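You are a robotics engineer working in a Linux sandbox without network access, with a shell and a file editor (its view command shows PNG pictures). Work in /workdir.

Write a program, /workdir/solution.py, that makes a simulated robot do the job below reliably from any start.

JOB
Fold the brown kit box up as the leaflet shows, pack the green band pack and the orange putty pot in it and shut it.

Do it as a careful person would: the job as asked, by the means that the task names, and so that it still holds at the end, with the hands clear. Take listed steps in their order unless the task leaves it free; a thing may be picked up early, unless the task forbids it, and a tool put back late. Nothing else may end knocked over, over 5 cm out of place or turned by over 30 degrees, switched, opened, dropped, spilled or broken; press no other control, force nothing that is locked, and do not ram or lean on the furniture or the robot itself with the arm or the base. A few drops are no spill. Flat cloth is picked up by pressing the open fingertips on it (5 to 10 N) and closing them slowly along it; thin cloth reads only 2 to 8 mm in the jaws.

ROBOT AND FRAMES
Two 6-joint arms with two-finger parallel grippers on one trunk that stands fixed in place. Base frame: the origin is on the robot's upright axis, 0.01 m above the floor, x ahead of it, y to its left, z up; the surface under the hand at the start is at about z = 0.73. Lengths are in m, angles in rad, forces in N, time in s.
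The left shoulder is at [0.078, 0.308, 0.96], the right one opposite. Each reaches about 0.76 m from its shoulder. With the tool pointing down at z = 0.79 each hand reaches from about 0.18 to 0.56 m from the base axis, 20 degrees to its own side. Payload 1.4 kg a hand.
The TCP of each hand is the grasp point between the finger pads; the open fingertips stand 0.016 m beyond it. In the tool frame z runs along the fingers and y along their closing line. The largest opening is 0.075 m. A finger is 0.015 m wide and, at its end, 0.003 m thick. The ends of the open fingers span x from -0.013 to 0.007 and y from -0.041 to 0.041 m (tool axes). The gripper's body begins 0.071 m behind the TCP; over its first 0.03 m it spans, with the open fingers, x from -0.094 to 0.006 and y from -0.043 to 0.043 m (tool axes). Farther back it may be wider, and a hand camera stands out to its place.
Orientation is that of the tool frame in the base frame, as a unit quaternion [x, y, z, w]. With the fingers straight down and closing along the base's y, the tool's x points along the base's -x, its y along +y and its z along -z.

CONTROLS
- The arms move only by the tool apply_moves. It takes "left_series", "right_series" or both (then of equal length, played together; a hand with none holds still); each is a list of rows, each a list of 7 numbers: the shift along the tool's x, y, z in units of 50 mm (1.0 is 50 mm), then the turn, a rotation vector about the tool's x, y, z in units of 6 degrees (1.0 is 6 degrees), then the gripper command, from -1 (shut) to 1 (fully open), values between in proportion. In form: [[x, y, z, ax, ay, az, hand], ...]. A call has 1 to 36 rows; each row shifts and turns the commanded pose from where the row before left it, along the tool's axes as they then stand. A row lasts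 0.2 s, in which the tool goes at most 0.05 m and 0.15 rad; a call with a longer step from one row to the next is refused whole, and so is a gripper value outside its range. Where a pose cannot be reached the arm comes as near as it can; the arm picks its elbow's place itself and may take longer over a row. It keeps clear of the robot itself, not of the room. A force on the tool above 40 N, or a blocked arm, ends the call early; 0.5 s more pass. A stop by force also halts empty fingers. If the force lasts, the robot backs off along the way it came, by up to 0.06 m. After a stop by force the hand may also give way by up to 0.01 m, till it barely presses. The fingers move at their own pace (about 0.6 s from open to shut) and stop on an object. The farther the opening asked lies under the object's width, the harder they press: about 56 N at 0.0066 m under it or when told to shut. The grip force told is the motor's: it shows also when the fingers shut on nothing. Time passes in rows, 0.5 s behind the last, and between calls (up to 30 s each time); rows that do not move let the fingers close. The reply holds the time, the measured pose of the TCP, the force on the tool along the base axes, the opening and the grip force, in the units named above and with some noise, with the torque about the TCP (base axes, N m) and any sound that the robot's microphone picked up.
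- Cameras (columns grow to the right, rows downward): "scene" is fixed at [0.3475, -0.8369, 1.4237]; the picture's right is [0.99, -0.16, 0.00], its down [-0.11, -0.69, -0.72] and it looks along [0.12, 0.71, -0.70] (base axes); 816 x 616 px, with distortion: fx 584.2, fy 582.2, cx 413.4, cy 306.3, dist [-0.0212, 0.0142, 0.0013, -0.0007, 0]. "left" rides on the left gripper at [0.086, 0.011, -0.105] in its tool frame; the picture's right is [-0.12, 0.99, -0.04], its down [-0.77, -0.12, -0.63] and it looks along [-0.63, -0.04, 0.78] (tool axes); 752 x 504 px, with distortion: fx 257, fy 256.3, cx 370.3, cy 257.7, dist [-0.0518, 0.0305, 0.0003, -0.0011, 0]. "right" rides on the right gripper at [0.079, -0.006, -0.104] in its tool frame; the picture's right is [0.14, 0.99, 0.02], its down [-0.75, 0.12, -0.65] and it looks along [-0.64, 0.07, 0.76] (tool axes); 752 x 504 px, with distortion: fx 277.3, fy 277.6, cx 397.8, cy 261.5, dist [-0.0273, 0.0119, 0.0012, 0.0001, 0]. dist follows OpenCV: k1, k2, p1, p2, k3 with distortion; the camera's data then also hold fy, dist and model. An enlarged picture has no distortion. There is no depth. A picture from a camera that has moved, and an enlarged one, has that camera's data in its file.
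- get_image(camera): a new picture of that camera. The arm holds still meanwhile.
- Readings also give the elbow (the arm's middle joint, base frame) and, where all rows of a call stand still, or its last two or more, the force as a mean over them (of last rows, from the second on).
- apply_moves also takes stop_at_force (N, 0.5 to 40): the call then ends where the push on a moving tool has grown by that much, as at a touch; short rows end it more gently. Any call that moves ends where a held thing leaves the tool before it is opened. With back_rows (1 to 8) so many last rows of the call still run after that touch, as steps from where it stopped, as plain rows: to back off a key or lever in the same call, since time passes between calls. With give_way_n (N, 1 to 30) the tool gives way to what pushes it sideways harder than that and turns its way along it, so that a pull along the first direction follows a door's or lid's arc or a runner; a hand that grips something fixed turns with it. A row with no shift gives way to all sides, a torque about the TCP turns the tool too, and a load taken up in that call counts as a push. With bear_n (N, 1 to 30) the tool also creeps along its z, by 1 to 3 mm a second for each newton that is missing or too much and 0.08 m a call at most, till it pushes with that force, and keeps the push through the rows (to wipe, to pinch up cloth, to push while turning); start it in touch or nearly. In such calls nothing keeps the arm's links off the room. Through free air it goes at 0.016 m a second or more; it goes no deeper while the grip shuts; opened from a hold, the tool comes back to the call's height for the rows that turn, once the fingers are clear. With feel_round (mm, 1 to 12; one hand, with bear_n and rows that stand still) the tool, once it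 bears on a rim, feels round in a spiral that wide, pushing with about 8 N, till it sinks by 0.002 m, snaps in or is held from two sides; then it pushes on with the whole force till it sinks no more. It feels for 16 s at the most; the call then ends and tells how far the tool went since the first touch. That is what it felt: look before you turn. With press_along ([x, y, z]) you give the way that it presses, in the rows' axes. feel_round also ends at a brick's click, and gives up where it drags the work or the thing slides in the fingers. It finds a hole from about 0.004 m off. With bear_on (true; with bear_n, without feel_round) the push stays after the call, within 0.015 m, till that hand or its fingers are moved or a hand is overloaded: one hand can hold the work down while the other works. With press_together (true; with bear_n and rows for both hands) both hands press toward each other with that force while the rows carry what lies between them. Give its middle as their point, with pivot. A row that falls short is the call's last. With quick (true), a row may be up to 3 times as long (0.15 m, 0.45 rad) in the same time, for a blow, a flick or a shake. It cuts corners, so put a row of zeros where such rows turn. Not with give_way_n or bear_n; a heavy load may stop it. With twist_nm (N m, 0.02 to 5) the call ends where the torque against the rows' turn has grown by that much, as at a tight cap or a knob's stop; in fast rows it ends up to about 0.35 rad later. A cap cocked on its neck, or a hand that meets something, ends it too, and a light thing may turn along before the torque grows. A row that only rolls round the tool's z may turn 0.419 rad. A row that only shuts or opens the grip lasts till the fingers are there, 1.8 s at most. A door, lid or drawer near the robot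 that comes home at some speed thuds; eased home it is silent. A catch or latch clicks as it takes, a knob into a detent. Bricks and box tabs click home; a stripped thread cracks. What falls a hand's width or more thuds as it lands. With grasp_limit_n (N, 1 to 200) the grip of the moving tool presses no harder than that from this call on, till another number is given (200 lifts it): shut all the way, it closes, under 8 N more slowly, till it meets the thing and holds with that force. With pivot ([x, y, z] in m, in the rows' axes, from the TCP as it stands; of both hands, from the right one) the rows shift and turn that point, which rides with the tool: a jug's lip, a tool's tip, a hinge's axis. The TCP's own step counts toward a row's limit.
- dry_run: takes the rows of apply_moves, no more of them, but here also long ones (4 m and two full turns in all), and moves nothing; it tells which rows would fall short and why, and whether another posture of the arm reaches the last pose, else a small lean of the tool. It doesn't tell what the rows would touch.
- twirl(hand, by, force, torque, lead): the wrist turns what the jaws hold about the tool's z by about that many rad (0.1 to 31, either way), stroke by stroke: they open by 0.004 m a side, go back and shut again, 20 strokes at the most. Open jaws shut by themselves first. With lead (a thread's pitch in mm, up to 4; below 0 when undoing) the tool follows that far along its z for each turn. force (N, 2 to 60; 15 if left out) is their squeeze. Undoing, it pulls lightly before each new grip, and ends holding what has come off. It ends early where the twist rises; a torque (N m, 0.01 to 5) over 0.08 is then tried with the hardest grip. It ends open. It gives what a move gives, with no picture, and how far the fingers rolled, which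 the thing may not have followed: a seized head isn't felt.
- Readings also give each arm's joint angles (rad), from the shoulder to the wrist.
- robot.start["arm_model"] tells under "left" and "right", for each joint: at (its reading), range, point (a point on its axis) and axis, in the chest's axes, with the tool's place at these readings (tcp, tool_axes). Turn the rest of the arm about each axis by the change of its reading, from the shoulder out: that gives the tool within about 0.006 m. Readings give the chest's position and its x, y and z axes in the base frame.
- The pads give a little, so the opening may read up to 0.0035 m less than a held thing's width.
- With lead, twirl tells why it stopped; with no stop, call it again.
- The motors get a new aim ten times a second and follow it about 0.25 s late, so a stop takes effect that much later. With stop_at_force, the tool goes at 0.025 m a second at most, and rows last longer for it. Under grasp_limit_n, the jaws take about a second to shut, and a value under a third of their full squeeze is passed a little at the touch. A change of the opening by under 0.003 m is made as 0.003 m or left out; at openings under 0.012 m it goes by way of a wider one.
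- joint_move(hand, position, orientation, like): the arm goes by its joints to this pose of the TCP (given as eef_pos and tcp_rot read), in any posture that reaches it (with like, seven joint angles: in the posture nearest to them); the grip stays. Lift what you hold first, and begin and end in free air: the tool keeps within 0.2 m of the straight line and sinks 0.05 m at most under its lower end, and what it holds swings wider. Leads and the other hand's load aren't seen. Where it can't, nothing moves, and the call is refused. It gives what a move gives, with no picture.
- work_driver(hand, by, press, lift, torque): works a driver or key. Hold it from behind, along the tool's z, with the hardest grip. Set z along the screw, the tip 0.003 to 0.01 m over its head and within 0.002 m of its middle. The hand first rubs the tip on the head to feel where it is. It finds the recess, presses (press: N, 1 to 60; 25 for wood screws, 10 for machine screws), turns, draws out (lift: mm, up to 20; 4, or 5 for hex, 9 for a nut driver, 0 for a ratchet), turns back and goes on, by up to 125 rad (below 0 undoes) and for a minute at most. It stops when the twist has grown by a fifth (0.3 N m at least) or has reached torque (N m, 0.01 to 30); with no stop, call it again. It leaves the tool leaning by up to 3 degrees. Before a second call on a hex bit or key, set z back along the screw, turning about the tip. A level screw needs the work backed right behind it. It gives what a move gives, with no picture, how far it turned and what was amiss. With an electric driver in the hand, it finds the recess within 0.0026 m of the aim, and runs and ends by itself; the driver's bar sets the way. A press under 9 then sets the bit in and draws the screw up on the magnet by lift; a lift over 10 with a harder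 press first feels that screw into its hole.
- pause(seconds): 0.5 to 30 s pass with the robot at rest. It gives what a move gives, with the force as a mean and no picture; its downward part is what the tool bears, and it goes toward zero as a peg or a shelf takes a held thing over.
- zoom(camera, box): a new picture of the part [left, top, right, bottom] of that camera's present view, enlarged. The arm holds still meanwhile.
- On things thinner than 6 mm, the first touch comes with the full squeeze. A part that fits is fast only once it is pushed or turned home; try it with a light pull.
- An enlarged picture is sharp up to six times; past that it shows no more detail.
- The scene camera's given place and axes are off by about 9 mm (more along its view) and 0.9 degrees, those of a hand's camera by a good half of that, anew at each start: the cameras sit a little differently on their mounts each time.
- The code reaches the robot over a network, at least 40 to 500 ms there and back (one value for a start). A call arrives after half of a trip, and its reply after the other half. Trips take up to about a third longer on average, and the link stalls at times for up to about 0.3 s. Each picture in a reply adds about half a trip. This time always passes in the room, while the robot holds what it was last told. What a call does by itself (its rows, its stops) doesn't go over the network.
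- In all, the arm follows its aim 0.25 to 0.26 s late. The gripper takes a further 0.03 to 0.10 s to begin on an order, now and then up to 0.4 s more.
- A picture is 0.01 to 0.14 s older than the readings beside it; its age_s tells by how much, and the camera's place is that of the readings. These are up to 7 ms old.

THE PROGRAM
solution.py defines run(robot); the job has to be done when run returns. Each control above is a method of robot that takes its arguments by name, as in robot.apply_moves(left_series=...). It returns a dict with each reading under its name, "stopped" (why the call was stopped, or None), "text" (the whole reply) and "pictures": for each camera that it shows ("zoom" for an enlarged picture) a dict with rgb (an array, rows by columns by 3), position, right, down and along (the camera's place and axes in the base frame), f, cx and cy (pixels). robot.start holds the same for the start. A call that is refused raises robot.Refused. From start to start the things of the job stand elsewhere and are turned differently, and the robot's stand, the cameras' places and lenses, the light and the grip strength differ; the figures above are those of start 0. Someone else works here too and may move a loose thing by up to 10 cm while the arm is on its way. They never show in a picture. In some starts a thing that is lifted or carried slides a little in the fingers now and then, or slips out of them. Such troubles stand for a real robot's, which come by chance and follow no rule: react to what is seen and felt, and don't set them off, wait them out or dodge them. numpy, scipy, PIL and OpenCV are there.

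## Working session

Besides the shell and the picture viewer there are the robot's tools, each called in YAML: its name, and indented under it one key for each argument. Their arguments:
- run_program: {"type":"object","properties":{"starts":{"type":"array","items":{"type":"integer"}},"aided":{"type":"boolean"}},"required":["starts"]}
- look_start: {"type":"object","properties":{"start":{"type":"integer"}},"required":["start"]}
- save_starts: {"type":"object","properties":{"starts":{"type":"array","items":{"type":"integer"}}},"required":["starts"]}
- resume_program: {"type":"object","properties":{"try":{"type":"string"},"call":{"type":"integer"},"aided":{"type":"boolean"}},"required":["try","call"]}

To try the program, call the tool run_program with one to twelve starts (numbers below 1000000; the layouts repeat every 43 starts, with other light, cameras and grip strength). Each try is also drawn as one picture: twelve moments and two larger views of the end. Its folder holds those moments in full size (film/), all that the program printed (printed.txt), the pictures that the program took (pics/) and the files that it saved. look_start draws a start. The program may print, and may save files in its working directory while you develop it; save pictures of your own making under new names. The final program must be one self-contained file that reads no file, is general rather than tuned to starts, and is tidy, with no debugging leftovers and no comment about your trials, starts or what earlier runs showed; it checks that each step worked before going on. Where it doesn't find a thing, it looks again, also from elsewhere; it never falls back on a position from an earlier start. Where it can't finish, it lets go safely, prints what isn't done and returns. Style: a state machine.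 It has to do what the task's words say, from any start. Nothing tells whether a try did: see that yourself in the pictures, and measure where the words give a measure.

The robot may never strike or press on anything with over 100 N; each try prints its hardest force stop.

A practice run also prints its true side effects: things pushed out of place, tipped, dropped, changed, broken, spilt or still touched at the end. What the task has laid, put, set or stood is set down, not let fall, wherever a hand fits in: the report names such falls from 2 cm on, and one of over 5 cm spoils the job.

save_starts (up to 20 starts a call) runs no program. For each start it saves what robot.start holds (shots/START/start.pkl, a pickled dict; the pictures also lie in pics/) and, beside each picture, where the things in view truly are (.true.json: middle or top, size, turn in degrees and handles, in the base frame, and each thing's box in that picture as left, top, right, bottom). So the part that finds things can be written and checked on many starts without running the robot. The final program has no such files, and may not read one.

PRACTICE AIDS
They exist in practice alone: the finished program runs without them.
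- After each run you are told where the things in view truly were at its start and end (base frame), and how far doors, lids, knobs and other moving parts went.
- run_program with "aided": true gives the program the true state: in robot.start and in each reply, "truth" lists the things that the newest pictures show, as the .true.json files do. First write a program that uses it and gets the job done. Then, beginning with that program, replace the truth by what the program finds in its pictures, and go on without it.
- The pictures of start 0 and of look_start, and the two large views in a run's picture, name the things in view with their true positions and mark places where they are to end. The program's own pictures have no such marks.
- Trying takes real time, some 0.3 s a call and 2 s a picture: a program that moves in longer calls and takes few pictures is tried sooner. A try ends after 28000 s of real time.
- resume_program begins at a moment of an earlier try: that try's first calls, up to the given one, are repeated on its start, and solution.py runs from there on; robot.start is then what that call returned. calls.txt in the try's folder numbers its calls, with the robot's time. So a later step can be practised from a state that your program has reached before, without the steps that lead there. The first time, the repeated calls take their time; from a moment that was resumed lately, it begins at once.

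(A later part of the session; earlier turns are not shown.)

resume_program:
  try: "035_start0"
  call: 166
  aided: true

```text
start 0: the program ran to its end; ended at 546 s after 139 calls; force stops 0; side effects: kit box is still touched; kit box inner is still touched; picture: runs/036_start0/film.png
truly, at the start (base frame, m): brown kit box middle [0.387, -0.178, 0.732], turned -168.0 degrees; green band pack middle [0.556, 0.026, 0.749], turned 94.0 degrees; brown kit box inside top [0.388, -0.18, 0.733], turned -168.0 degrees; orange putty pot middle [0.591, -0.101, 0.752], turned 96.0 degrees; blue lead middle [0.452, 0.393, 0.743]; brown kit box right side middle [0.272, -0.202, 0.732], turned to -0.0 degrees (shut 90.0, open 0.0); red lead middle [0.452, 0.361, 0.743]; brown kit box back wall middle [0.409, -0.284, 0.732], turned to 0.0 degrees (shut 90.0, open 0.0); brown kit box right back ear middle [0.294, -0.307, 0.732], turned to -0.0 degrees (shut 90.0, open 0.0); black lead middle [0.453, 0.33, 0.743]; brown kit box front wall middle [0.366, -0.072, 0.732], turned to 0.1 degrees (shut 90.0, open 0.0); brown kit box right front ear middle [0.25, -0.097, 0.732], turned to 0.1 degrees (shut 90.0, open 0.0); blue plug middle [0.223, 0.39, 0.747], turned 90.0 degrees; red plug middle [0.224, 0.359, 0.747], turned -88.0 degrees; yellow lead middle [0.453, 0.299, 0.743]; brown kit box wall top middle [0.36, -0.043, 0.732], turned to 0.0 degrees (shut 90.0, open 0.0)
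truly, at the end (base frame, m): brown kit box middle [0.399, -0.15, 0.732], turned -168.0 degrees; green band pack middle [0.556, 0.026, 0.749], turned 94.0 degrees; brown kit box inside top [0.4, -0.152, 0.733], turned -168.0 degrees; orange putty pot middle [0.591, -0.101, 0.752], turned 96.0 degrees; brown kit box inner wall middle [0.384, -0.074, 0.805], turned to 38.2 degrees (shut 90.0, open 0.0); brown kit box back wall middle [0.421, -0.256, 0.732], turned to 0.0 degrees (shut 90.0, open 0.0); brown kit box wall top middle [0.379, -0.054, 0.785], turned to 32.6 degrees (shut 90.0, open 0.0); brown kit box right back ear middle [0.35, -0.249, 0.763], turned to 72.6 degrees (shut 90.0, open 0.0); brown kit box left back ear middle [0.485, -0.222, 0.763], turned to 71.8 degrees (shut 90.0, open 0.0); brown kit box front wall middle [0.381, -0.062, 0.757], turned to 70.3 degrees (shut 90.0, open 0.0); brown kit box left front ear middle [0.449, -0.057, 0.763], turned to 84.6 degrees (shut 90.0, open 0.0); brown kit box right front ear middle [0.317, -0.085, 0.763], turned to 84.7 degrees (shut 90.0, open 0.0); brown kit box right side middle [0.305, -0.17, 0.758], turned to 79.2 degrees (shut 90.0, open 0.0); brown kit box left side middle [0.494, -0.131, 0.758], turned to 79.0 degrees (shut 90.0, open 0.0); brown kit box lid middle [0.442, -0.357, 0.732], turned to -0.0 degrees (shut 90.0, open 0.0); brown kit box right lid wing middle [0.338, -0.382, 0.732], turned to 0.0 degrees (shut 90.0, open 0.0)
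truly, parts that move: brown kit box right side turns from 90 (shut) to 0 (open) degrees: -0 at the start, -0 to 135.5 on the way, 79.2 at the end; brown kit box back wall turns from 90 (shut) to 0 (open) degrees: 0 at the start, -1.2 to 0.1 on the way, 0 at the end; brown kit box right back ear turns from 90 (shut) to 0 (open) degrees: -0 at the start, -2.2 to 125.6 on the way, 72.6 at the end; brown kit box front wall turns from 90 (shut) to 0 (open) degrees: 0.1 at the start, -0.6 to 94.4 on the way, 70.3 at the end; brown kit box right front ear turns from 90 (shut) to 0 (open) degrees: 0.1 at the start, -2.2 to 133.4 on the way, 84.7 at the end; brown kit box wall top turns from 90 (shut) to 0 (open) degrees: 0 at the start, -0.3 to 52.9 on the way, 32.6 at the end; brown kit box left side turns from 90 (shut) to 0 (open) degrees: 14.5 at the start, 14.5 to 135.7 on the way, 79 at the end; brown kit box left front ear turns from 90 (shut) to 0 (open) degrees: 0 at the start, -2.6 to 139.3 on the way, 84.6 at the end
```

```bash
cd /workdir && ./L | cut -c1-400
```

```text
/workdir/runs/036_start0
#166 roomiest 7.5 30 Tuck right far at0 f-1 p27 t-6 l-3 g0 Hold left [-66 135] lean [-7 14] x [0 1]
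#170 fit l138/153 box [386 -146 732] 12.2 d [-14 3 -0] 0 near=75/74 nbe=73/73 far=72/72 fbe=72/72
#178 fit r80/85 box [392 -146 733] 11.7 d [-8 3 1] 0 
#180 fit r78/82 box [393 -147 733] 11.7 d [-7 2 1] 0  far=90.7 ffe=59.1
#186 drive 66 72 1.2 7 | 88 83 0.5 4 | 99 99 1.1 2 | 115 115 1.1 5 | 124 127 1.1 6 far=75.4 ffe=139.3
#195 fit r73/76 box [392 -147 733] 11.9 d [-8 2 1] 0 ffe=81/81
#195 CHECKPOINT 8
#195 roomiest 9.7 16 Tuck right near at0 f1 p-23 t18 l-8 g0 Hold left [68 162] lean [6 1] x [-0.8 0.6]
#199 fit l118/131 box [388 -147 733] 11.8 d [-12 2 1] 0 
#210 fit r76/94 box [388 -146 733] 11.3 d [-12 3 1] -1  near=82.1 nfe=57.2
#216 drive 66 66 1.2 7 | 82 83 1.2 5 | 99 104 1.1 2 | 120 116 0.5 3 | 124 123 1.0 2 near=76.1 nfe=133.4
#225 fit r72/94 box [387 -149 733] 11.3 d [-13 -0 1] -1 nfe=77/77
#225 CHECKPOINT 9
#225 roomiest 17.2 1 Prise left inner at-15 f1 p1 g53 Hold right [-16 -14] lean [-7 -1] x [-0.9 0.4]
#229 fit r110/116 box [387 -152 734] 11.8 d [-13 -3 2] 0 
#238 fit l121/128 box [386 -148 734] 11.9 d [-14 1 2] 0 
#244 t449.1 left tip [-17.2 170.8 0.7] lag [0.1 1 5.1] F [1.1 -0.2 9.3] gap 52.1 0.1 tilt [1.2 6.8]
#245 t451.6 left tip [-15.4 158.2 2.5] lag [-17.2 55 -15.1] F [-4.2 17.2 3.6] gap 53.2 6.9 tilt [1.1 7.6]
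#247 t458.3 left tip [-5 101.8 59.6] lag [-0.2 3.3 1.5] F [-2.5 4.3 0.9] gap 52.1 0.1 tilt [-1.5 13.1] rim=13.5 inner=4.3
#251 fit l113/123 box [384 -146 734] 11.7 d [-16 3 2] 0 
#251 CHECKPOINT 10
#251 roomiest 10.4 12 Push left inner at-2 f1 p-9 g47 Hold right [-1 -65] lean [-24 -12] x [-0.9 0]
#255 fit r107/126 box [386 -152 735] 12.3 d [-14 -3 3] 0 
#257 fit r109/125 box [385 -153 735] 11.9 d [-15 -4 3] 0 
#264 fit l109/134 box [385 -149 735] 11.6 d [-15 -0 3] 0 
#268 t499.2 left tip [7.7 130.3 46] lag [-2.7 18.7 -5] F [-2.8 7.5 2.1] gap 47.5 1.6 tilt [-9.9 8.4] front=4.2 rim=43.2 inner=20.8
#270 drive 76 80 2.7 4 front=13.7 rim=49.4 | 96 101 2.3 4 front=34.0 inner=18.7 | 117 119 1.8 4 front=53.9 rim=45.7 inner=16.4 | 135 137 1.6 5 front=69.9 near=73.7 nfe=82.7 ffe=83.0 | 140 141 1.4 5 front=73.3
#280 t511.4 left tip [8 39.6 87.2] lag [2.4 3.4 3.3] F [-2.3 9.2 1.6] gap 47.1 0.9 tilt [-10 7.8] 
#284 fit l115/123 box [385 -150 735] 11.7 d [-15 -0 3] 0 front=40/40 rim=25/25 inner=8/8 nfe=77/77 ffe=82/81
#284 CHECKPOINT 11
#284 roomiest 10.3 -1 Roll left inner at-1 f1 p-1 g0 Hold right [-1 -65] lean [-24 -12] x [-0.9 0]
#286 fit l136/137 box [384 -152 735] 11.4 d [-16 -2 3] -1 
#290 t527.1 left tip [6.4 88.4 67.9] lag [3.3 -5.2 6.4] F [1.2 2.2 6.3] gap 47.9 0.4 tilt [-2.4 13.1] front=76.0 rim=50.9 inner=18.6 nfe=85.6 ffe=85.0
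#292 t529.1 left tip [6.6 74.3 59.8] lag [3.5 -11.7 9.8] F [-2 4.4 7] gap 50.9 0.7 tilt [-2.3 14.9] front=88.1 nfe=105.5 ffe=104.4
#294 t531.0 left tip [6.2 65.4 53.4] lag [3 -15.2 14.3] F [-1.6 6 12.7] gap 48.3 0.6 tilt [-1.7 14.8] front=94.4 inner=21.1 near=78.5 nfe=116.8 far=79.0 ffe=115.6
#296 t533.0 left tip [5.2 60.5 50.7] lag [1.8 -16.1 21.4] F [1.6 8.8 22.5] gap 39.1 0.1 tilt [-0.8 12.9] rim=48.4 inner=31.8
#298 t535.5 left tip [3.5 64.7 46] lag [0.4 -10.2 23.3] F [3.6 7.5 27] gap 29.3 27.9 tilt [0.5 8] rim=35.4 inner=54.0 near=80.8
#300 t537.5 left tip [3.5 65.5 45.1] lag [0.9 -14.1 25] F [6.4 2.9 28.6] gap 27.7 45.9 tilt [0.2 4.9] rim=28.9 inner=63.7 far=81.5
#302 t543.6 left tip [3.7 68.3 43.5] lag [1.1 -11.4 23.2] F [1.5 4.2 28.7] gap 25.1 20.6 tilt [-0.2 3.7] rim=33.0 near=83.5
#305 fit l83/88 box [385 -153 735] 11.3 d [-14 -3 3] -1 front=71/70 inner=38/38 near=80/79 nfe=85/85 far=78/79 ffe=85/85
#305 CHECKPOINT 12
```

```bash
cd /workdir && ls && wc -l src/*.py exp/*.py && cat mk L ed.py && cat src/a_geom.py src/b_box.py
```

```text
L
__pycache__
dev.py
ed.py
exp
fake.py
last
mk
montage.py
old
pics
runs
shots
solution.py
src
start0
tmp
  210 src/a_geom.py
   72 src/b_box.py
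  231 src/c_belief.py
  185 src/d_fit.py
  195 src/e_room.py
  176 src/f_rig.py
  204 src/g_strokes.py
  244 src/h_skills.py
   26 exp/e1.py
    6 exp/e10.py
   18 exp/e11.py
   37 exp/e12.py
    9 exp/e13.py
   17 exp/e14.py
   17 exp/e15.py
   13 exp/e16.py
   32 exp/e2.py
   27 exp/e3.py
   19 exp/e4.py
   20 exp/e5.py
   21 exp/e6.py
   10 exp/e7.py
   20 exp/e8.py
   13 exp/e9.py
    2 exp/fakehooks.py
   84 exp/harness.py
   21 exp/p0.py
   52 exp/rig0.py
 1981 total
#!/bin/bash
cd /workdir; cat src/[a-z]_*.py exp/harness.py $1 > solution.py; echo "CK='$2'" >> solution.py; python3 -m py_compile solution.py
#!/usr/bin/env python3
"""compact log: ./L [rundir-prefix] [from-call] [to-call]"""
import sys,glob,re
a=sys.argv[1:]
d=sorted(glob.glob('/workdir/runs/'+(a[0] if a and a[0]!='.' else '')+'*'))[-1]
lo=int(a[1]) if len(a)>1 else 0;hi=int(a[2]) if len(a)>2 else 1e9
out=[];n=0
for l in open(d+'/log.txt').read().split('\n'):
    m=re.match(r'#(\d+) (.*)',l)
    if m: n=int(m[1])
    if not lo<=n<=hi or 'Peer' in l or re.search(r' felt -?[01]\.',l) or re.match(r'\s*[~^]+$',l) or l.startswith('    '): continue
    l=re.sub(r'\s+',' ',l).replace('[ ','[').replace(' ]',']').replace('. ',' ').replace('.]',']')
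    if m and re.match(r't[\d.]+ ?(\w+=|$)',m[2]) and out: out[-1]+=' '+' '.join(m[2].split()[1:])
    elif m and m[2].startswith('drive') and out and ' drive' in out[-1]: out[-1]+=' |'+m[2][5:]
    elif l.startswith(' File'): out[-1]+=' >'+l.split(' in ')[-1]+':'+l.split('line ')[1].split(',')[0]
    else: out.append(l[:260])
print(d);print('\n'.join(out))
def sub(f,a,b,n=1):
    p='/workdir/'+(f if '/' in f else __import__('glob').glob(f'/workdir/src/{f}_*.py')[0][9:]);s=open(p).read()
    assert s.count(a)>=1 and (n==0 or s.count(a)==n),(f,s.count(a),a[:60]);open(p,'w').write(s.replace(a,b))
def span(f,a,z,b):
    """replace from the start of a up to (not including) z"""
    p='/workdir/'+(f if '/' in f else __import__('glob').glob(f'/workdir/src/{f}_*.py')[0][9:]);s=open(p).read()
    assert s.count(a)==1,(f,s.count(a),a[:60]);i=s.index(a);j=s.index(z,i+1) if z else len(s);open(p,'w').write(s[:i]+b+s[j:])
import functools
import itertools
import math

import cv2
import numpy as np
from scipy.spatial.transform import Rotation

# ----------------------------------------------------------------------------
# Geometry
# ----------------------------------------------------------------------------

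MM = 0.001
X, Y, Z = np.eye(3)
IDENTITY = np.eye(4)


def frame(rot=None, pos=(0, 0, 0)):
    out = IDENTITY.copy()
    if rot is not None:
        out[:3, :3] = rot
    out[:3, 3] = pos
    return out


def rodrigues(vec):
    return cv2.Rodrigues(np.asarray(vec, float))[0]


def rotvec(rot):
    return Rotation.from_matrix(rot).as_rotvec()


def spin(axis, degrees):
    return rodrigues(np.asarray(axis, float) * np.radians(degrees))


def cross(a, b):
    return a[..., [1, 2, 0]] * b[..., [2, 0, 1]] - a[..., [2, 0, 1]] * b[..., [1, 2, 0]]


def pivot(point, axis):
    """The constant, cosine and sine terms of a turn about an axis through a point."""
    full, quarter, half = (frame(rot, point - rot @ point) for rot in (spin(axis, a) for a in (0, 90, 180)))
    return np.stack([full + half, full - half, 2 * quarter - full - half], -1) / 2


def turned(terms, radians):
    return terms @ (1.0, math.cos(radians), math.sin(radians))


def inverse(pose):
    return frame(pose[:3, :3].T, -pose[:3, :3].T @ pose[:3, 3])


def apply(pose, points):
    return np.asarray(points, float) @ pose[:3, :3].T + pose[:3, 3]


def unit(vec):
    return vec / (np.linalg.norm(vec, axis=-1, keepdims=True) + 1e-12)


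def heading(degrees):
    return np.array([np.cos(np.radians(degrees)), np.sin(np.radians(degrees)), 0.0])


def shifted(pose, way):
    return frame(pose[:3, :3], pose[:3, 3] + way)


def blend(a, b, share):
    rot = a[:3, :3] @ rodrigues(rotvec(a[:3, :3].T @ b[:3, :3]) * share)
    return frame(rot, a[:3, 3] + (b[:3, 3] - a[:3, 3]) * share)


# ----------------------------------------------------------------------------
# The arms
# ----------------------------------------------------------------------------

HANDS = ("left", "right")
DOWN = np.diag([-1.0, 1.0, -1.0])
TIP = np.array([0.001, 0.0, 0.016])
SHOULDER = {"left": np.array([0.06, 0.3, 0.96]), "right": np.array([0.06, -0.3, 0.96])}
JOINT_POINTS = np.array([[0, 0, 0], [0.02, 0, 0], [0.02, 0, 0.264], [0.265, 0, 0.324],
                         [0.339, 0, 0.324], [0.339, 0, 0.324]])
JOINT_AXES = np.array([Z, Y, Y, Y, Z, X])
JOINT_PIVOTS = [pivot(*joint) for joint in zip(JOINT_POINTS, JOINT_AXES)]
JOINT_LOW = np.array([-2.58, -1.536, -1.0, -1.536, -1.536, -2.059])
JOINT_HIGH = np.array([2.58, 2.059, 1.483, 1.536, 1.536, 2.059])
JOINT_USUAL = np.array([0, 0.5, 0.2, 0.7, 0, 0])
TOOL_AT_ZERO = frame(np.array([-Z, Y, X]).T, (0.5053, 0, 0.28))
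WRIST = np.array([-0.044, 0, -0.1663])


def attitude(yaw, lean_to=0.0, lean=0.0):
    """Fingers down and turned by yaw, then the hand leant towards the heading lean_to."""
    return spin(heading(lean_to + 90), lean) @ spin(Z, yaw) @ DOWN


def tip_pose(point, rot, tip=TIP):
    return frame(rot, np.asarray(point, float) - rot @ tip)


def lowest_tip(rot, y=0.0):
    """The point across a fingertip's flat end that meets the table first."""
    return np.array([0.0015 - 0.0055 * np.clip(rot[2, 0] * 20, -1, 1), y, TIP[2]])


def link_frames(hand, joints):
    out, pose = [], frame(None, SHOULDER[hand])
    for terms, angle in zip(JOINT_PIVOTS, joints):
        pose = pose @ turned(terms, angle)
        out.append(pose)
    return np.array(out)


def joint_lines(links):
    """A point on each joint's axis, and its direction."""
    points, axes = (np.einsum("nij,nj->ni", links[:, :3, :3], v) for v in (JOINT_POINTS, JOINT_AXES))
    return points + links[:, :3, 3], axes


def forward(hand, joints):
    return link_frames(hand, joints)[-1] @ TOOL_AT_ZERO


def solve_joints(hand, pose):
    """The joint angles for a tool pose, and their margin to the limits (below 0: out of reach)."""
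    wrist = apply(pose, WRIST) - SHOULDER[hand]
    yaw = np.arctan2(wrist[1], wrist[0])
    rot = rodrigues(-yaw * Z) @ pose[:3, :3] @ TOOL_AT_ZERO[:3, :3].T
    pitch = np.arctan2(-rot[2, 0], rot[0, 0])
    swing = np.arcsin(np.clip(rot[1, 0], -1, 1))
    roll = np.arctan2(-rot[1, 2], rot[1, 1])
    out = np.hypot(*wrist[:2]) - 0.02 - 0.074 * np.cos(pitch)
    up = wrist[2] + 0.074 * np.sin(pitch)
    upper, fore, span = 0.264, np.hypot(0.245, 0.06), np.hypot(out, up)
    cosine = (span ** 2 - upper ** 2 - fore ** 2) / (2 * upper * fore)
    bend = np.arccos(np.clip(cosine, -1, 1))
    shoulder = np.arctan2(out, up) - np.arctan2(fore * np.sin(bend), upper + fore * np.cos(bend))
    elbow = bend - np.arctan2(0.245, 0.06)
    joints = np.array([yaw, shoulder, elbow, pitch - shoulder - elbow, swing, roll])
    margin = min((joints - JOINT_LOW).min(), (JOINT_HIGH - joints).min(),
                 (upper + fore - 0.004 - span) * 10)
    return joints, margin


def within_reach(hand, pose):
    joints, margin = solve_joints(hand, pose)
    return pose if margin > 0.02 else forward(hand, np.clip(joints, JOINT_LOW + 0.02, JOINT_HIGH - 0.02))


def block(xs, ys, zs):
    return np.array([(x, y, z) for x in xs for y in ys for z in zs], float)


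@functools.lru_cache(200)
def hand_parts(gap):
    """Convex pieces of a hand in its tool frame: the fingers from their tips, body and camera."""
    levels = [(16, -4, 3), (-9, -27, 7.5), (-33, -50, 17), (-54, -92, 22), (-63, -92, 22)]
    parts = [np.vstack([block((back, 7), (0, sign * thick), (z,)) * MM + sign * gap / 2 * Y
                        for z, back, thick in pair])
             for pair in zip(levels, levels[1:]) for sign in (-1, 1)]
    parts.append(block((-94, 7), (-45, 45), (-63, -88)) * MM)
    for first in (0, 45):
        parts.append(np.array([heading(a) * 30 + (-44, 0, z)
                               for a in range(first, 360, 90) for z in (-88, -195)]) * MM)
    parts.append(block((-20, 80), (-12, 12), (-112, -126)) * MM)
    parts.append(np.array([(x, y, z) for y in (-22, 22) for x, z in
                           ((70, -116), (91, -95), (112, -116), (91, -137))]) * MM)
    return np.array(parts)


LINK_PARTS = [(1, block((-15, 55), (-35, 35), (20, 300)) * MM),
              (2, block((-15, 90), (-45, 45), (230, 355)) * MM),
              (2, block((60, 295), (-30, 30), (295, 353)) * MM),
              (3, block((237, 345), (-35, 35), (296, 375)) * MM),
              (3, block((309, 369), (-30, 30), (355, 415)) * MM)]
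LINK_MASSES = [(1, 1.5, (0.02, 0, 0.13)), (2, 1.0, (0.14, 0, 0.32)), (3, 0.47, (0.32, 0, 0.38)),
               (4, 0.4, (0.34, 0, 0.33)), (5, 0.6, (0.42, 0, 0.32))]


def arm_parts(hand, pose, gap, joints=None):
    links = link_frames(hand, solve_joints(hand, pose)[0] if joints is None else joints)
    return np.concatenate([apply(pose, hand_parts(gap)), [apply(links[i], p) for i, p in LINK_PARTS]])


def weight_torques(hand, joints):
    links = link_frames(hand, joints)
    points, axes = joint_lines(links)
    torques = np.zeros(6)
    for index, mass, centre in LINK_MASSES:
        lever = apply(links[index], centre) - points
        moment = 9.8 * mass * (lever[:, 0] * axes[:, 1] - lever[:, 1] * axes[:, 0])
        torques[:index + 1] += moment[:index + 1]
    return torques


PLATFORM = ((-0.1, 0.185), (-0.46, 0.46), (0.845, 0.895))
JOINT_STIFFNESS = np.array([290.0, 290, 270, 9.2, 9.2, 9.2])


def pressing(hand, pose, force, point=TIP):
    """The command under which the soft arm, held at this pose, pushes with this force."""
    joints = solve_joints(hand, pose)[0]
    links = link_frames(hand, joints)
    points, axes = joint_lines(links)
    torques = cross(axes, apply(pose, point) - points) @ force
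    return forward(hand, joints + torques / JOINT_STIFFNESS) @ inverse(links[-1] @ TOOL_AT_ZERO) @ pose


# ----------------------------------------------------------------------------
# The box: origin in the middle of its floor, y to the front wall, x to the far side
# ----------------------------------------------------------------------------

HALF_CARD = 1.5 * MM


class Panel:
    """A stiff panel of the blank: its hinge and its outline, in mm, as the blank lies flat."""

    def __init__(self, parent, hinge, outward, outline):
        self.parent = parent
        self.outward = np.asarray(outward, float)
        self.hinge = self.outward * hinge * MM
        self.axis = np.cross(self.outward, Z)
        points = np.array([(x, y, 0.0) for x, y in outline]) * MM
        area = np.cross(points, np.roll(points, -1, 0))[:, 2].sum()
        self.outline = points if area > 0 else points[::-1]
        self.length = ((points - self.hinge) @ self.outward).max()
        self.slab = block(*zip(points.min(0) - HALF_CARD * Z, points.max(0) + HALF_CARD * Z))
        self.hinge = self.hinge + self.axis * (self.slab.mean(0) @ self.axis)
        self.pivot = pivot(self.hinge, self.axis)

    def spot(self, out, along=0.0, up=0.0):
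        """The point so far out from the hinge's middle, along the hinge and above the card's middle."""
        return self.hinge + out * self.outward + along * self.axis + up * Z


def make_panels():
    def mirrored(half):
        return half + [(-x, y) for x, y in half[::-1]]

    def flipped(points, sx, sy=1):
        return [(sx * x, sy * y) for x, y in points]

    side = [(91.5, -78), (143.2, -78), (143.2, 78), (91.5, 78)]
    ear = [(94.6, 78), (141.5, 78), (141.5, 117), (131.4, 137), (94.6, 137)]
    wing = [(87.2, -140.7), (93.3, -140.9), (103.5, -147.5), (116, -161), (124.6, -174.7),
            (132.5, -190), (132.5, -263.5), (87.2, -281.5)]
    panels = {
        "floor": Panel(None, 0, Y, mirrored([(91.5, -81.5), (91.5, 81.5)])),
        "front": Panel("floor", 81.5, Y, mirrored([(91.3, 81.5), (91.3, 134.5)])),
        "rim": Panel("front", 134.5, Y, mirrored([(87.6, 134.5), (87.6, 141.4)])),
        "inner": Panel("rim", 141.4, Y, mirrored([(87.6, 141.4), (84.5, 189.8)])),
        "back": Panel("floor", 81.5, -Y, mirrored([(91.3, -81.5), (91.3, -134.6)])),
        "lid": Panel("back", 134.6, -Y, mirrored([(87.2, -134.6), (87.2, -287.3)])),
        "flap": Panel("lid", 287.3, -Y, mirrored([(83.3, -287.3), (71.3, -333)])),
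    }
    for name, sx in (("near", -1), ("far", 1)):
        panels[name] = Panel("floor", 91.5, sx * X, flipped(side, sx))
        panels[name + " front ear"] = Panel(name, 78, Y, flipped(ear, sx))
        panels[name + " back ear"] = Panel(name, 78, -Y, flipped(ear, sx, -1))
        panels[name + " wing"] = Panel("lid", 87.2, sx * X, flipped(wing, sx))
    return panels


PANELS = make_panels()
HINGES = [name for name in PANELS if name != "floor"]


def panel_frame(name, angles):
    """The move from a panel's place in the flat blank to its folded place."""
    if name == "floor":
        return IDENTITY
    panel = PANELS[name]
    return panel_frame(panel.parent, angles) @ turned(panel.pivot, math.radians(angles.get(name, 0.0)))


def panel_frames(angles):
    return {name: panel_frame(name, angles) for name in PANELS}
```

```bash
cd /workdir && cat src/c_belief.py src/d_fit.py
```

```text
# ----------------------------------------------------------------------------
# What the robot believes: errors of arms and cameras, the box's place and its folds
# ----------------------------------------------------------------------------

def twist(values):
    return frame(rodrigues(values[3:]), values[:3])


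def twist_columns(rot, point):
    """Base-frame twists of unit shifts along, and turns about, the axes rot through point."""
    out = np.zeros((6, 6))
    out[:3, :3] = out[3:, 3:] = rot
    out[:3, 3:] = np.cross(point, rot.T).T
    return out


class Belief:
    """One Gaussian over all that is not read exactly."""

    def __init__(self, start):
        links = np.tile([0.001] * 3 + [0.005] * 3, (6, 1))
        links[:, 3:] += JOINT_AXES * np.array([0.012, 0.035, 0.04, 0.04, 0.02, 0.05])[:, None]
        links[0, :3] = 0.002
        spreads = {"box": [0.1, 0.1, 0.015, 0.001, 0.001, 1.0],
                   "angles": [0.3] * len(HINGES),
                   "scene": [0.006, 0.006, 0.015, 0.012, 0.012, 0.012]}
        self.mount = {}
        for hand in HANDS:
            spreads[hand + " links"] = links.ravel()
            spreads[hand + " sag"] = [1e-5, 0.002, 0.004, 0.008, 0.008, 1e-5]
            spreads[hand + " gain"] = [0.008, 0.012, 0.015, 0.012, 0.012, 0.008]
            spreads[hand] = [0.004, 0.004, 0.009, 0.008, 0.008, 0.008]
            model = start["arm_model"][hand]
            tool = frame(nearest_rotation(model["tool_axes"]), start[hand + "_eef_pos"])
            self.mount[hand] = inverse(tool) @ View(hand, start["pictures"][hand]).read
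        self.part, at = {}, 0
        for name, values in spreads.items():
            self.part[name] = np.arange(at, at + len(values))
            at += len(values)
        self.mean = np.zeros(at)
        self.cov = np.diag(np.concatenate(list(spreads.values())) ** 2)

    def values(self, name):
        return self.mean[self.part[name]]

    @property
    def box(self):
        x, y, z, roll, pitch, yaw = self.values("box")
        return frame(rodrigues([roll, pitch, 0]) @ rodrigues(yaw * Z), (x, y, z))

    @property
    def yaw(self):
        return np.degrees(self.values("box")[5])

    @property
    def angles(self):
        return dict(zip(HINGES, self.values("angles")))

    def index(self, hinge):
        return self.part["angles"][HINGES.index(hinge)]

    def doubt(self, hinge):
        return np.sqrt(self.cov[self.index(hinge), self.index(hinge)])

    def forget(self, index, value, spread):
        self.mean[index] = value
        self.cov[index, :] = self.cov[:, index] = 0
        self.cov[index, index] = spread ** 2

    def expect(self, hinge, degrees, spread):
        self.forget(self.index(hinge), degrees, spread)

    def expect_box(self, x, y, yaw, spread, turn):
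        self.forget(0, x, spread)
        self.forget(1, y, spread)
        self.forget(5, np.radians(yaw), np.radians(turn))

    def loosen_box(self, spread, turn):
        self.expect_box(*self.box[:2, 3], self.yaw, spread, turn)

    def links(self, hand, read):
        """The true link frames when the tool is read at this pose."""
        joints = solve_joints(hand, read)[0]
        joints = (joints + self.values(hand + " sag") * weight_torques(hand, joints)
                  + self.values(hand + " gain") * (joints - JOINT_USUAL))
        errors = self.values(hand + " links").reshape(6, 6)
        out, pose = [], frame(None, SHOULDER[hand])
        for point, axis, angle, error in zip(JOINT_POINTS, JOINT_AXES, joints, errors):
            rot = rodrigues(error[3:]) @ rodrigues(axis * angle)
            pose = pose @ frame(rot, point + error[:3] - rot @ point)
            out.append(pose)
        return out

    def true_pose(self, hand, read):
        solved = forward(hand, solve_joints(hand, read)[0])
        return self.links(hand, read)[-1] @ TOOL_AT_ZERO @ inverse(solved) @ read

    def read_pose(self, hand, true):
        """The reading at which the tool truly has this pose."""
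        read = true
        for _ in range(3):
            read = read @ inverse(self.true_pose(hand, read)) @ true
        return read

    def tool_slopes(self, hand, read):
        """The tool's base-frame twist per unit of each unknown."""
        slopes = np.zeros((6, len(self.mean)))
        columns = [twist_columns(link[:3, :3], apply(link, point))
                   for link, point in zip(self.links(hand, read), JOINT_POINTS)]
        slopes[:, self.part[hand + " links"]] = np.hstack(columns)
        about_axes = np.array([c[:, 3:] @ a for c, a in zip(columns, JOINT_AXES)]).T
        joints = solve_joints(hand, read)[0]
        slopes[:, self.part[hand + " sag"]] = about_axes * weight_torques(hand, joints)
        slopes[:, self.part[hand + " gain"]] = about_axes * (joints - JOINT_USUAL)
        return slopes

    def camera(self, view):
        """A view's true camera pose, and its base-frame twist per unit of each unknown."""
        if view.name == "scene":
            pose, slopes = view.read, np.zeros((6, len(self.mean)))
        else:
            read = view.read @ inverse(self.mount[view.name])
            pose = self.true_pose(view.name, read) @ self.mount[view.name]
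            slopes = self.tool_slopes(view.name, read)
        pose = pose @ twist(self.values(view.name))
        slopes[:, self.part[view.name]] = twist_columns(pose[:3, :3], pose[:3, 3])
        return pose, slopes

    def measure(self, slopes, misses, noise):
        slopes = np.atleast_2d(slopes)
        spread = slopes @ self.cov @ slopes.T + np.eye(len(slopes)) * noise ** 2
        gain = self.cov @ slopes.T @ np.linalg.inv(spread)
        self.mean = self.mean + gain @ np.atleast_1d(misses)
        self.cov = self.cov - gain @ spread @ gain.T


# ----------------------------------------------------------------------------
# Pictures
# ----------------------------------------------------------------------------

def nearest_rotation(axes):
    left, _, right = np.linalg.svd(np.array(axes, float).T)
    return left @ right


class View:
    """A picture with its camera's data."""

    def __init__(self, name, picture):
        self.name = name
        self.rgb = np.asarray(picture["rgb"])
        self.size = np.array(self.rgb.shape[1::-1])
        self.read = frame(nearest_rotation([picture[k] for k in ("right", "down", "along")]),
                          picture["position"])
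        self.focal = np.array([picture["f"], picture.get("fy", picture["f"])])
        self.centre = np.array([picture["cx"], picture["cy"]])
        self.dist = np.array(picture.get("dist", np.zeros(5)), float)
        self.smooth = cv2.GaussianBlur(self.rgb.astype(np.float32), (0, 0), 0.8) + 8
        self.hidden = np.zeros(self.rgb.shape[:2], np.uint8)

    def pixels(self, points):
        """Pixels of points given in the camera's frame."""
        xy = np.clip(points[..., :2] / np.maximum(points[..., 2:], 1e-3), -50, 50)
        x, y = xy[..., 0], xy[..., 1]
        r2 = np.minimum(x * x + y * y, 4.0)
        k1, k2, p1, p2, k3 = self.dist
        gain = 1 + r2 * (k1 + r2 * (k2 + r2 * k3))
        bent = np.stack([x * gain + 2 * p1 * x * y + p2 * (r2 + 2 * x * x),
                         y * gain + p1 * (r2 + 2 * y * y) + 2 * p2 * x * y], -1)
        return bent * self.focal + self.centre

    def inside(self, pixels, border=3):
        return ((pixels > border) & (pixels < self.size - 1 - border)).all(-1)

    def hide(self, parts):
        """Marks the pixels covered by convex parts, given in the camera's frame."""
        for part in parts:
            shares = np.linspace(0, 1, 5)[:, None, None, None]
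            points = (part[:, None] * shares + part[None] * (1 - shares)).reshape(-1, 3)
            points = points[points[:, 2] > 0.02]
            if len(points) > 3:
                hull = cv2.convexHull(self.pixels(points).astype(np.int32))
                cv2.fillConvexPoly(self.hidden, hull, 1)
        self.hidden = cv2.dilate(self.hidden, np.ones((9, 9), np.uint8))


def sample(image, pixels):
    flat = np.clip(pixels.reshape(-1, pixels.shape[-2], 2), -9, 9999).astype(np.float32)
    values = cv2.remap(image, flat, None, cv2.INTER_LINEAR, borderMode=cv2.BORDER_REPLICATE)
    return values.reshape(pixels.shape[:-1] + image.shape[2:])


def find_fingertips(belief, hand, views):
    """Corrects a hand camera's mount by where it sees its own open fingertips."""
    view = views[0]
    grey = np.median([v.smooth[..., :2].mean(2) / np.percentile(v.smooth[..., :2], 70)
                      for v in views], 0).astype(np.float32)
    corners = np.array([[6.3, -39, 15.4], [6.3, 39, 15.4]]) * MM

    def project(points, change=np.zeros(6)):
        mount = belief.mount[hand] @ twist(belief.values(hand) + change)
        return view.pixels(apply(inverse(mount), points))

    found = []
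    for corner in corners:
        at = project(corner)
        up = unit(at - project(corner - 0.01 * Z + np.sign(corner[1]) * 0.001 * Y))
        across = np.array([-up[1], up[0]])
        steps = np.arange(-45, 45, 0.25)
        patch = sample(grey, at - steps[:, None, None] * up + steps[None, :, None] * across)
        limit = (np.percentile(patch[-100:], 8) + np.percentile(patch[:100], 30)) / 2
        labels = cv2.connectedComponents((patch < limit).astype(np.uint8))[1]
        counts = np.bincount(labels[-20:].ravel())[1:]
        if not counts.any():
            return False
        rows, columns = np.nonzero(labels == 1 + counts.argmax())
        top = rows.min()
        if top == 0:
            return False
        found.append(at - steps[top] * up + steps[columns[rows < top + 8]].mean() * across)
    prior = belief.mean.copy(), belief.cov.copy()
    for _ in range(3):
        slopes = np.zeros((4, len(belief.mean)))
        slopes[:, belief.part[hand]] = np.array(
            [(project(corners, d * 1e-5) - project(corners)).ravel() * 1e5 for d in np.eye(6)]).T
        misses = (np.array(found) - project(corners)).ravel() + slopes @ (belief.mean - prior[0])
        belief.mean, belief.cov = prior
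        belief.measure(slopes, misses, 0.5)
    return True


# ----------------------------------------------------------------------------
# Fitting the folded box to pictures
# ----------------------------------------------------------------------------

def edge_samples():
    """Points along the panels' edges: panel, place, outward normal, and which hinge it is."""
    rows = []
    for number, (name, panel) in enumerate(PANELS.items()):
        for a, b in zip(panel.outline, np.roll(panel.outline, -1, 0)):
            count = int(np.linalg.norm(b - a) / (4 * MM))
            normal = np.cross(unit(b - a), Z)
            if count < 3 or (name != "floor" and normal @ panel.outward < -0.999):
                continue
            hinges = [i for i, child in enumerate(PANELS.values())
                      if child.parent == name and normal @ child.outward > 0.999]
            for share in (np.arange(count) + 0.5) / count:
                point = a + (b - a) * share
                if name == "inner" and normal[1] > 0.9 and 33 * MM < abs(point[0]) < 66 * MM:
                    point = point + 3 * MM * Y
                rows.append((number, point, normal, hinges[0] if hinges else 0))
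    for x in np.r_[-65:-33:2.5, 35:67:2.5]:
        rows.append((0, np.array([x, 74.3, 0]) * MM, Y, -1))
    return [np.array(column) for column in zip(*rows)]


EDGE_PANEL, EDGE_POINT, EDGE_NORMAL, EDGE_HINGE = edge_samples()


def carried_by():
    """Which hinges (columns) move which panel (rows)."""
    table = np.zeros((len(PANELS), len(HINGES)))
    for row, name in enumerate(PANELS):
        while name != "floor":
            table[row, HINGES.index(name)] = 1
            name = PANELS[name].parent
    return table


CARRIED = carried_by()


def card_depths(frames, rays, margin):
    """For each panel and ray from the camera: at which multiple of the ray it is hit, or inf."""
    depths = np.full((len(frames), len(rays)), np.inf)
    for number, (pose, panel) in enumerate(zip(frames, PANELS.values())):
        eye, local = inverse(pose)[:3, 3], rays @ pose[:3, :3]
        normals = np.cross(unit(np.roll(panel.outline, -1, 0) - panel.outline), Z)
        limits = np.r_[(normals * panel.outline).sum(1) + margin, HALF_CARD, HALF_CARD]
        normals = np.vstack([normals, Z, -Z])
        rate = local @ normals.T + 1e-12
        reach = (limits - normals @ eye) / rate
        enter = np.where(rate < 0, reach, 0).max(1)
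        hit = enter < np.where(rate > 0, reach, np.inf).min(1)
        depths[number, hit] = enter[hit]
    return depths


class Sketch:
    """The edges of the box that a view should show."""

    def __init__(self, view, box_in_camera, angles):
        self.frames = np.array([box_in_camera @ f for f in panel_frames(angles).values()])
        rot = self.frames[EDGE_PANEL, :3, :3]
        points = np.einsum("nij,nj->ni", rot, EDGE_POINT) + self.frames[EDGE_PANEL, :3, 3]
        outward, face = np.einsum("nij,nj->ni", rot, EDGE_NORMAL), rot[:, :, 2]
        along = np.cross(face, outward)
        side = unit(np.cross(along, points))
        side *= np.sign((side * outward).sum(1) + 1e-12)[:, None]
        cut, slot = EDGE_HINGE == 0, EDGE_HINGE < 0
        lift = (side * face).sum(1)
        offset = np.where(cut[:, None], face * np.sign(lift)[:, None], side) * HALF_CARD
        scale = view.focal[0] / np.maximum(points[:, 2], 0.01)
        own = np.arange(len(PANELS))[:, None]
        own = (own == EDGE_PANEL) | ((own == EDGE_HINGE) & (EDGE_HINGE > 0))
        covered = np.where(own, np.inf, card_depths(self.frames, points, MM)).min(0)
        covered = (1 - covered) * np.linalg.norm(points, axis=1) > 3 * MM
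        beyond = points + offset + side * (3 / scale + MM)[:, None]
        free = np.isinf(card_depths(self.frames, beyond, 0).min(0))
        free &= np.isinf(card_depths(self.frames, beyond + side * 3 * MM, 0).min(0))
        towards = -face * np.sign((face * points).sum(1))[:, None] * HALF_CARD
        child = self.frames[np.maximum(EDGE_HINGE, 0), :3, 2]
        corner = (face + child) / np.maximum(1 + (face * child).sum(1), 0.7)[:, None]
        inner = (face * points).sum(1) < 0
        both = inner == ((child * points).sum(1) < 0)
        crease = np.where(inner[:, None], corner, -unit(corner)) * HALF_CARD
        offset = np.where(((EDGE_HINGE > 0) & both)[:, None], crease, offset)
        offset = np.where(slot[:, None], towards, offset)
        points = points + offset
        pixels = view.pixels(points)
        tangent = view.pixels(points + along * MM) - pixels
        normal = unit(tangent[:, ::-1] * [1, -1])
        normal *= np.sign(((view.pixels(points + side * MM) - pixels) * normal).sum(1))[:, None]
        other = np.where(slot[:, None], points + outward * 2.2 * MM, points - 2 * offset)
        width = np.abs(((view.pixels(other) - pixels) * normal).sum(1))
        bend = np.abs(np.r_[0, list(angles.values())])[np.maximum(EDGE_HINGE, 0)]
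        keep = ~covered & (points[:, 2] > 0.03) & view.inside(pixels, 5)
        keep &= (np.abs(points[:, :2]).max(1) < 1.7 * points[:, 2]) & (cut | slot | (bend > 30))
        keep &= sample(view.hidden, pixels) == 0
        self.points, self.pixels, self.normal = points[keep], pixels[keep], normal[keep]
        self.panel, self.free, self.slot = EDGE_PANEL[keep], (free & ~slot)[keep], slot[keep]
        self.crease = (EDGE_HINGE > 0)[keep]
        self.width = np.where(slot | (cut & ((outward * points).sum(1) < 0)), width, 0)[keep]
        self.scale = scale[keep]
        self.weight = np.minimum(np.linalg.norm(tangent, axis=1)[keep], 1.0)


def edge_strength(view, sketch, reach):
    """How much the picture looks like each sketched edge, at steps of a pixel across it."""
    steps = np.arange(-reach, reach + 1)[None, :, None]

    def colour(shift):
        shift = np.reshape(shift, (-1, 1, 1))
        return sample(view.smooth, sketch.pixels[:, None] + sketch.normal[:, None] * (steps + shift))

    def warmth(rgb):
        return np.log(rgb[..., 0] / rgb[..., 2])

    within, beyond = colour(-3 - sketch.width), colour(3)
    before, after = colour(-1), colour(1)
    step = warmth(within) - warmth(beyond)
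    rise = (after - before)[..., 2] / beyond[..., 2]
    return np.maximum(rise, 0) * (step > 0.15) * (beyond[..., 2] > 1.1 * within[..., 2]) * sketch.free[:, None] * 3


def fit_box(belief, views, rounds=8):
    """Updates the belief from pictures; gives the share of sketched outline that was found."""
    size = len(belief.mean)
    play = np.tile([0.0004] * 3 + [0.003] * 3, len(views))
    prior = np.r_[belief.mean, np.zeros(len(play))]
    cov = np.zeros((len(prior),) * 2)
    cov[:size, :size], cov[size:, size:] = belief.cov, np.diag(play ** 2)
    scales = np.sqrt(np.diag(cov))
    stiffness = np.linalg.inv(cov / np.outer(scales, scales)) / np.outer(scales, scales)
    state = prior.copy()
    for turn in range(rounds):
        parts, shares = [], []
        for number, view in enumerate(views):
            own = size + 6 * number + np.arange(6)
            camera, camera_slopes = belief.camera(view)
            camera = camera @ twist(state[own])
            sketch = Sketch(view, inverse(camera) @ belief.box, belief.angles)
            if len(sketch.points) < 10:
                shares.append((0, 0))
                continue
            pull = np.stack([((view.pixels(sketch.points + d * 1e-5) - sketch.pixels)
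                              * sketch.normal).sum(1) * 1e5 for d in np.eye(3)], 1) @ camera[:3, :3].T
            wrench = np.c_[pull, np.cross(apply(camera, sketch.points), pull)]
            slopes = np.zeros((len(pull), len(state)))
            slopes[:, :size] = -wrench @ camera_slopes
            slopes[:, own] = -wrench @ twist_columns(camera[:3, :3], camera[:3, 3])
            slopes[:, belief.part["box"]] = wrench @ twist_columns(np.eye(3), belief.box[:3, 3])
            hinges = np.array([twist_columns(f[:3, :3], apply(f, PANELS[n].hinge))[:, 3:] @ PANELS[n].axis
                               for n, f in zip(HINGES, camera @ sketch.frames[1:])]).T
            slopes[:, belief.part["angles"]] = np.radians(wrench @ hinges) * CARRIED[sketch.panel]
            spread = np.sqrt(((slopes @ cov) * slopes).sum(1))
            spread = np.minimum(spread, 20) * 0.55 ** turn + 0.4 + 0.3 * MM * sketch.scale
            reach = int(min(2.5 * spread.max(), 50)) + 2
            strength = edge_strength(view, sketch, reach)
            steps = np.arange(-reach, reach + 1)
            liked = strength * np.exp(-0.5 * (steps / (2 * spread[:, None] + 1)) ** 2)
            peak = (strength[:, 1:-1] >= strength[:, :-2]) & (strength[:, 1:-1] >= strength[:, 2:])
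            best, rows = (liked[:, 1:-1] * peak).argmax(1) + 1, np.arange(len(pull))
            low, top, high = (strength[rows, best + k] for k in (-1, 0, 1))
            miss = steps[best] + np.clip((low - high) / np.minimum(2 * (low - 2 * top + high), -1e-6), -1, 1)
            noise = 1.0 + 0.9 * MM * sketch.scale
            trust = np.clip((top - 0.1) / 0.3, 0, 1) * sketch.weight / noise ** 2
            parts.append((slopes, miss, trust, spread))
            met = (top > 0.15) & (np.abs(miss) < 1 + MM * sketch.scale)
            shares.append(((met * sketch.weight)[sketch.free].sum(), sketch.weight[sketch.free].sum()))
            view.debug = sketch, miss, top, met
        if not parts:
            return shares
        slopes, miss, trust, spread = (np.concatenate(p) for p in zip(*parts))
        change = np.zeros(len(state))
        for slack in (3, 2, 1.4):
            weight = trust / (1 + ((miss - slopes @ change) / (slack * spread)) ** 2) ** 2
            normal = stiffness + slopes.T @ (slopes * weight[:, None])
            change = np.linalg.solve(normal, slopes.T @ (weight * miss) + stiffness @ (prior - state))
        state = state + change
        belief.mean = state[:size].copy()
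    posterior = np.linalg.inv(normal * np.outer(scales, scales)) * np.outer(scales, scales)
    belief.cov = (posterior + posterior.T)[:size, :size] / 2
    return shares
```

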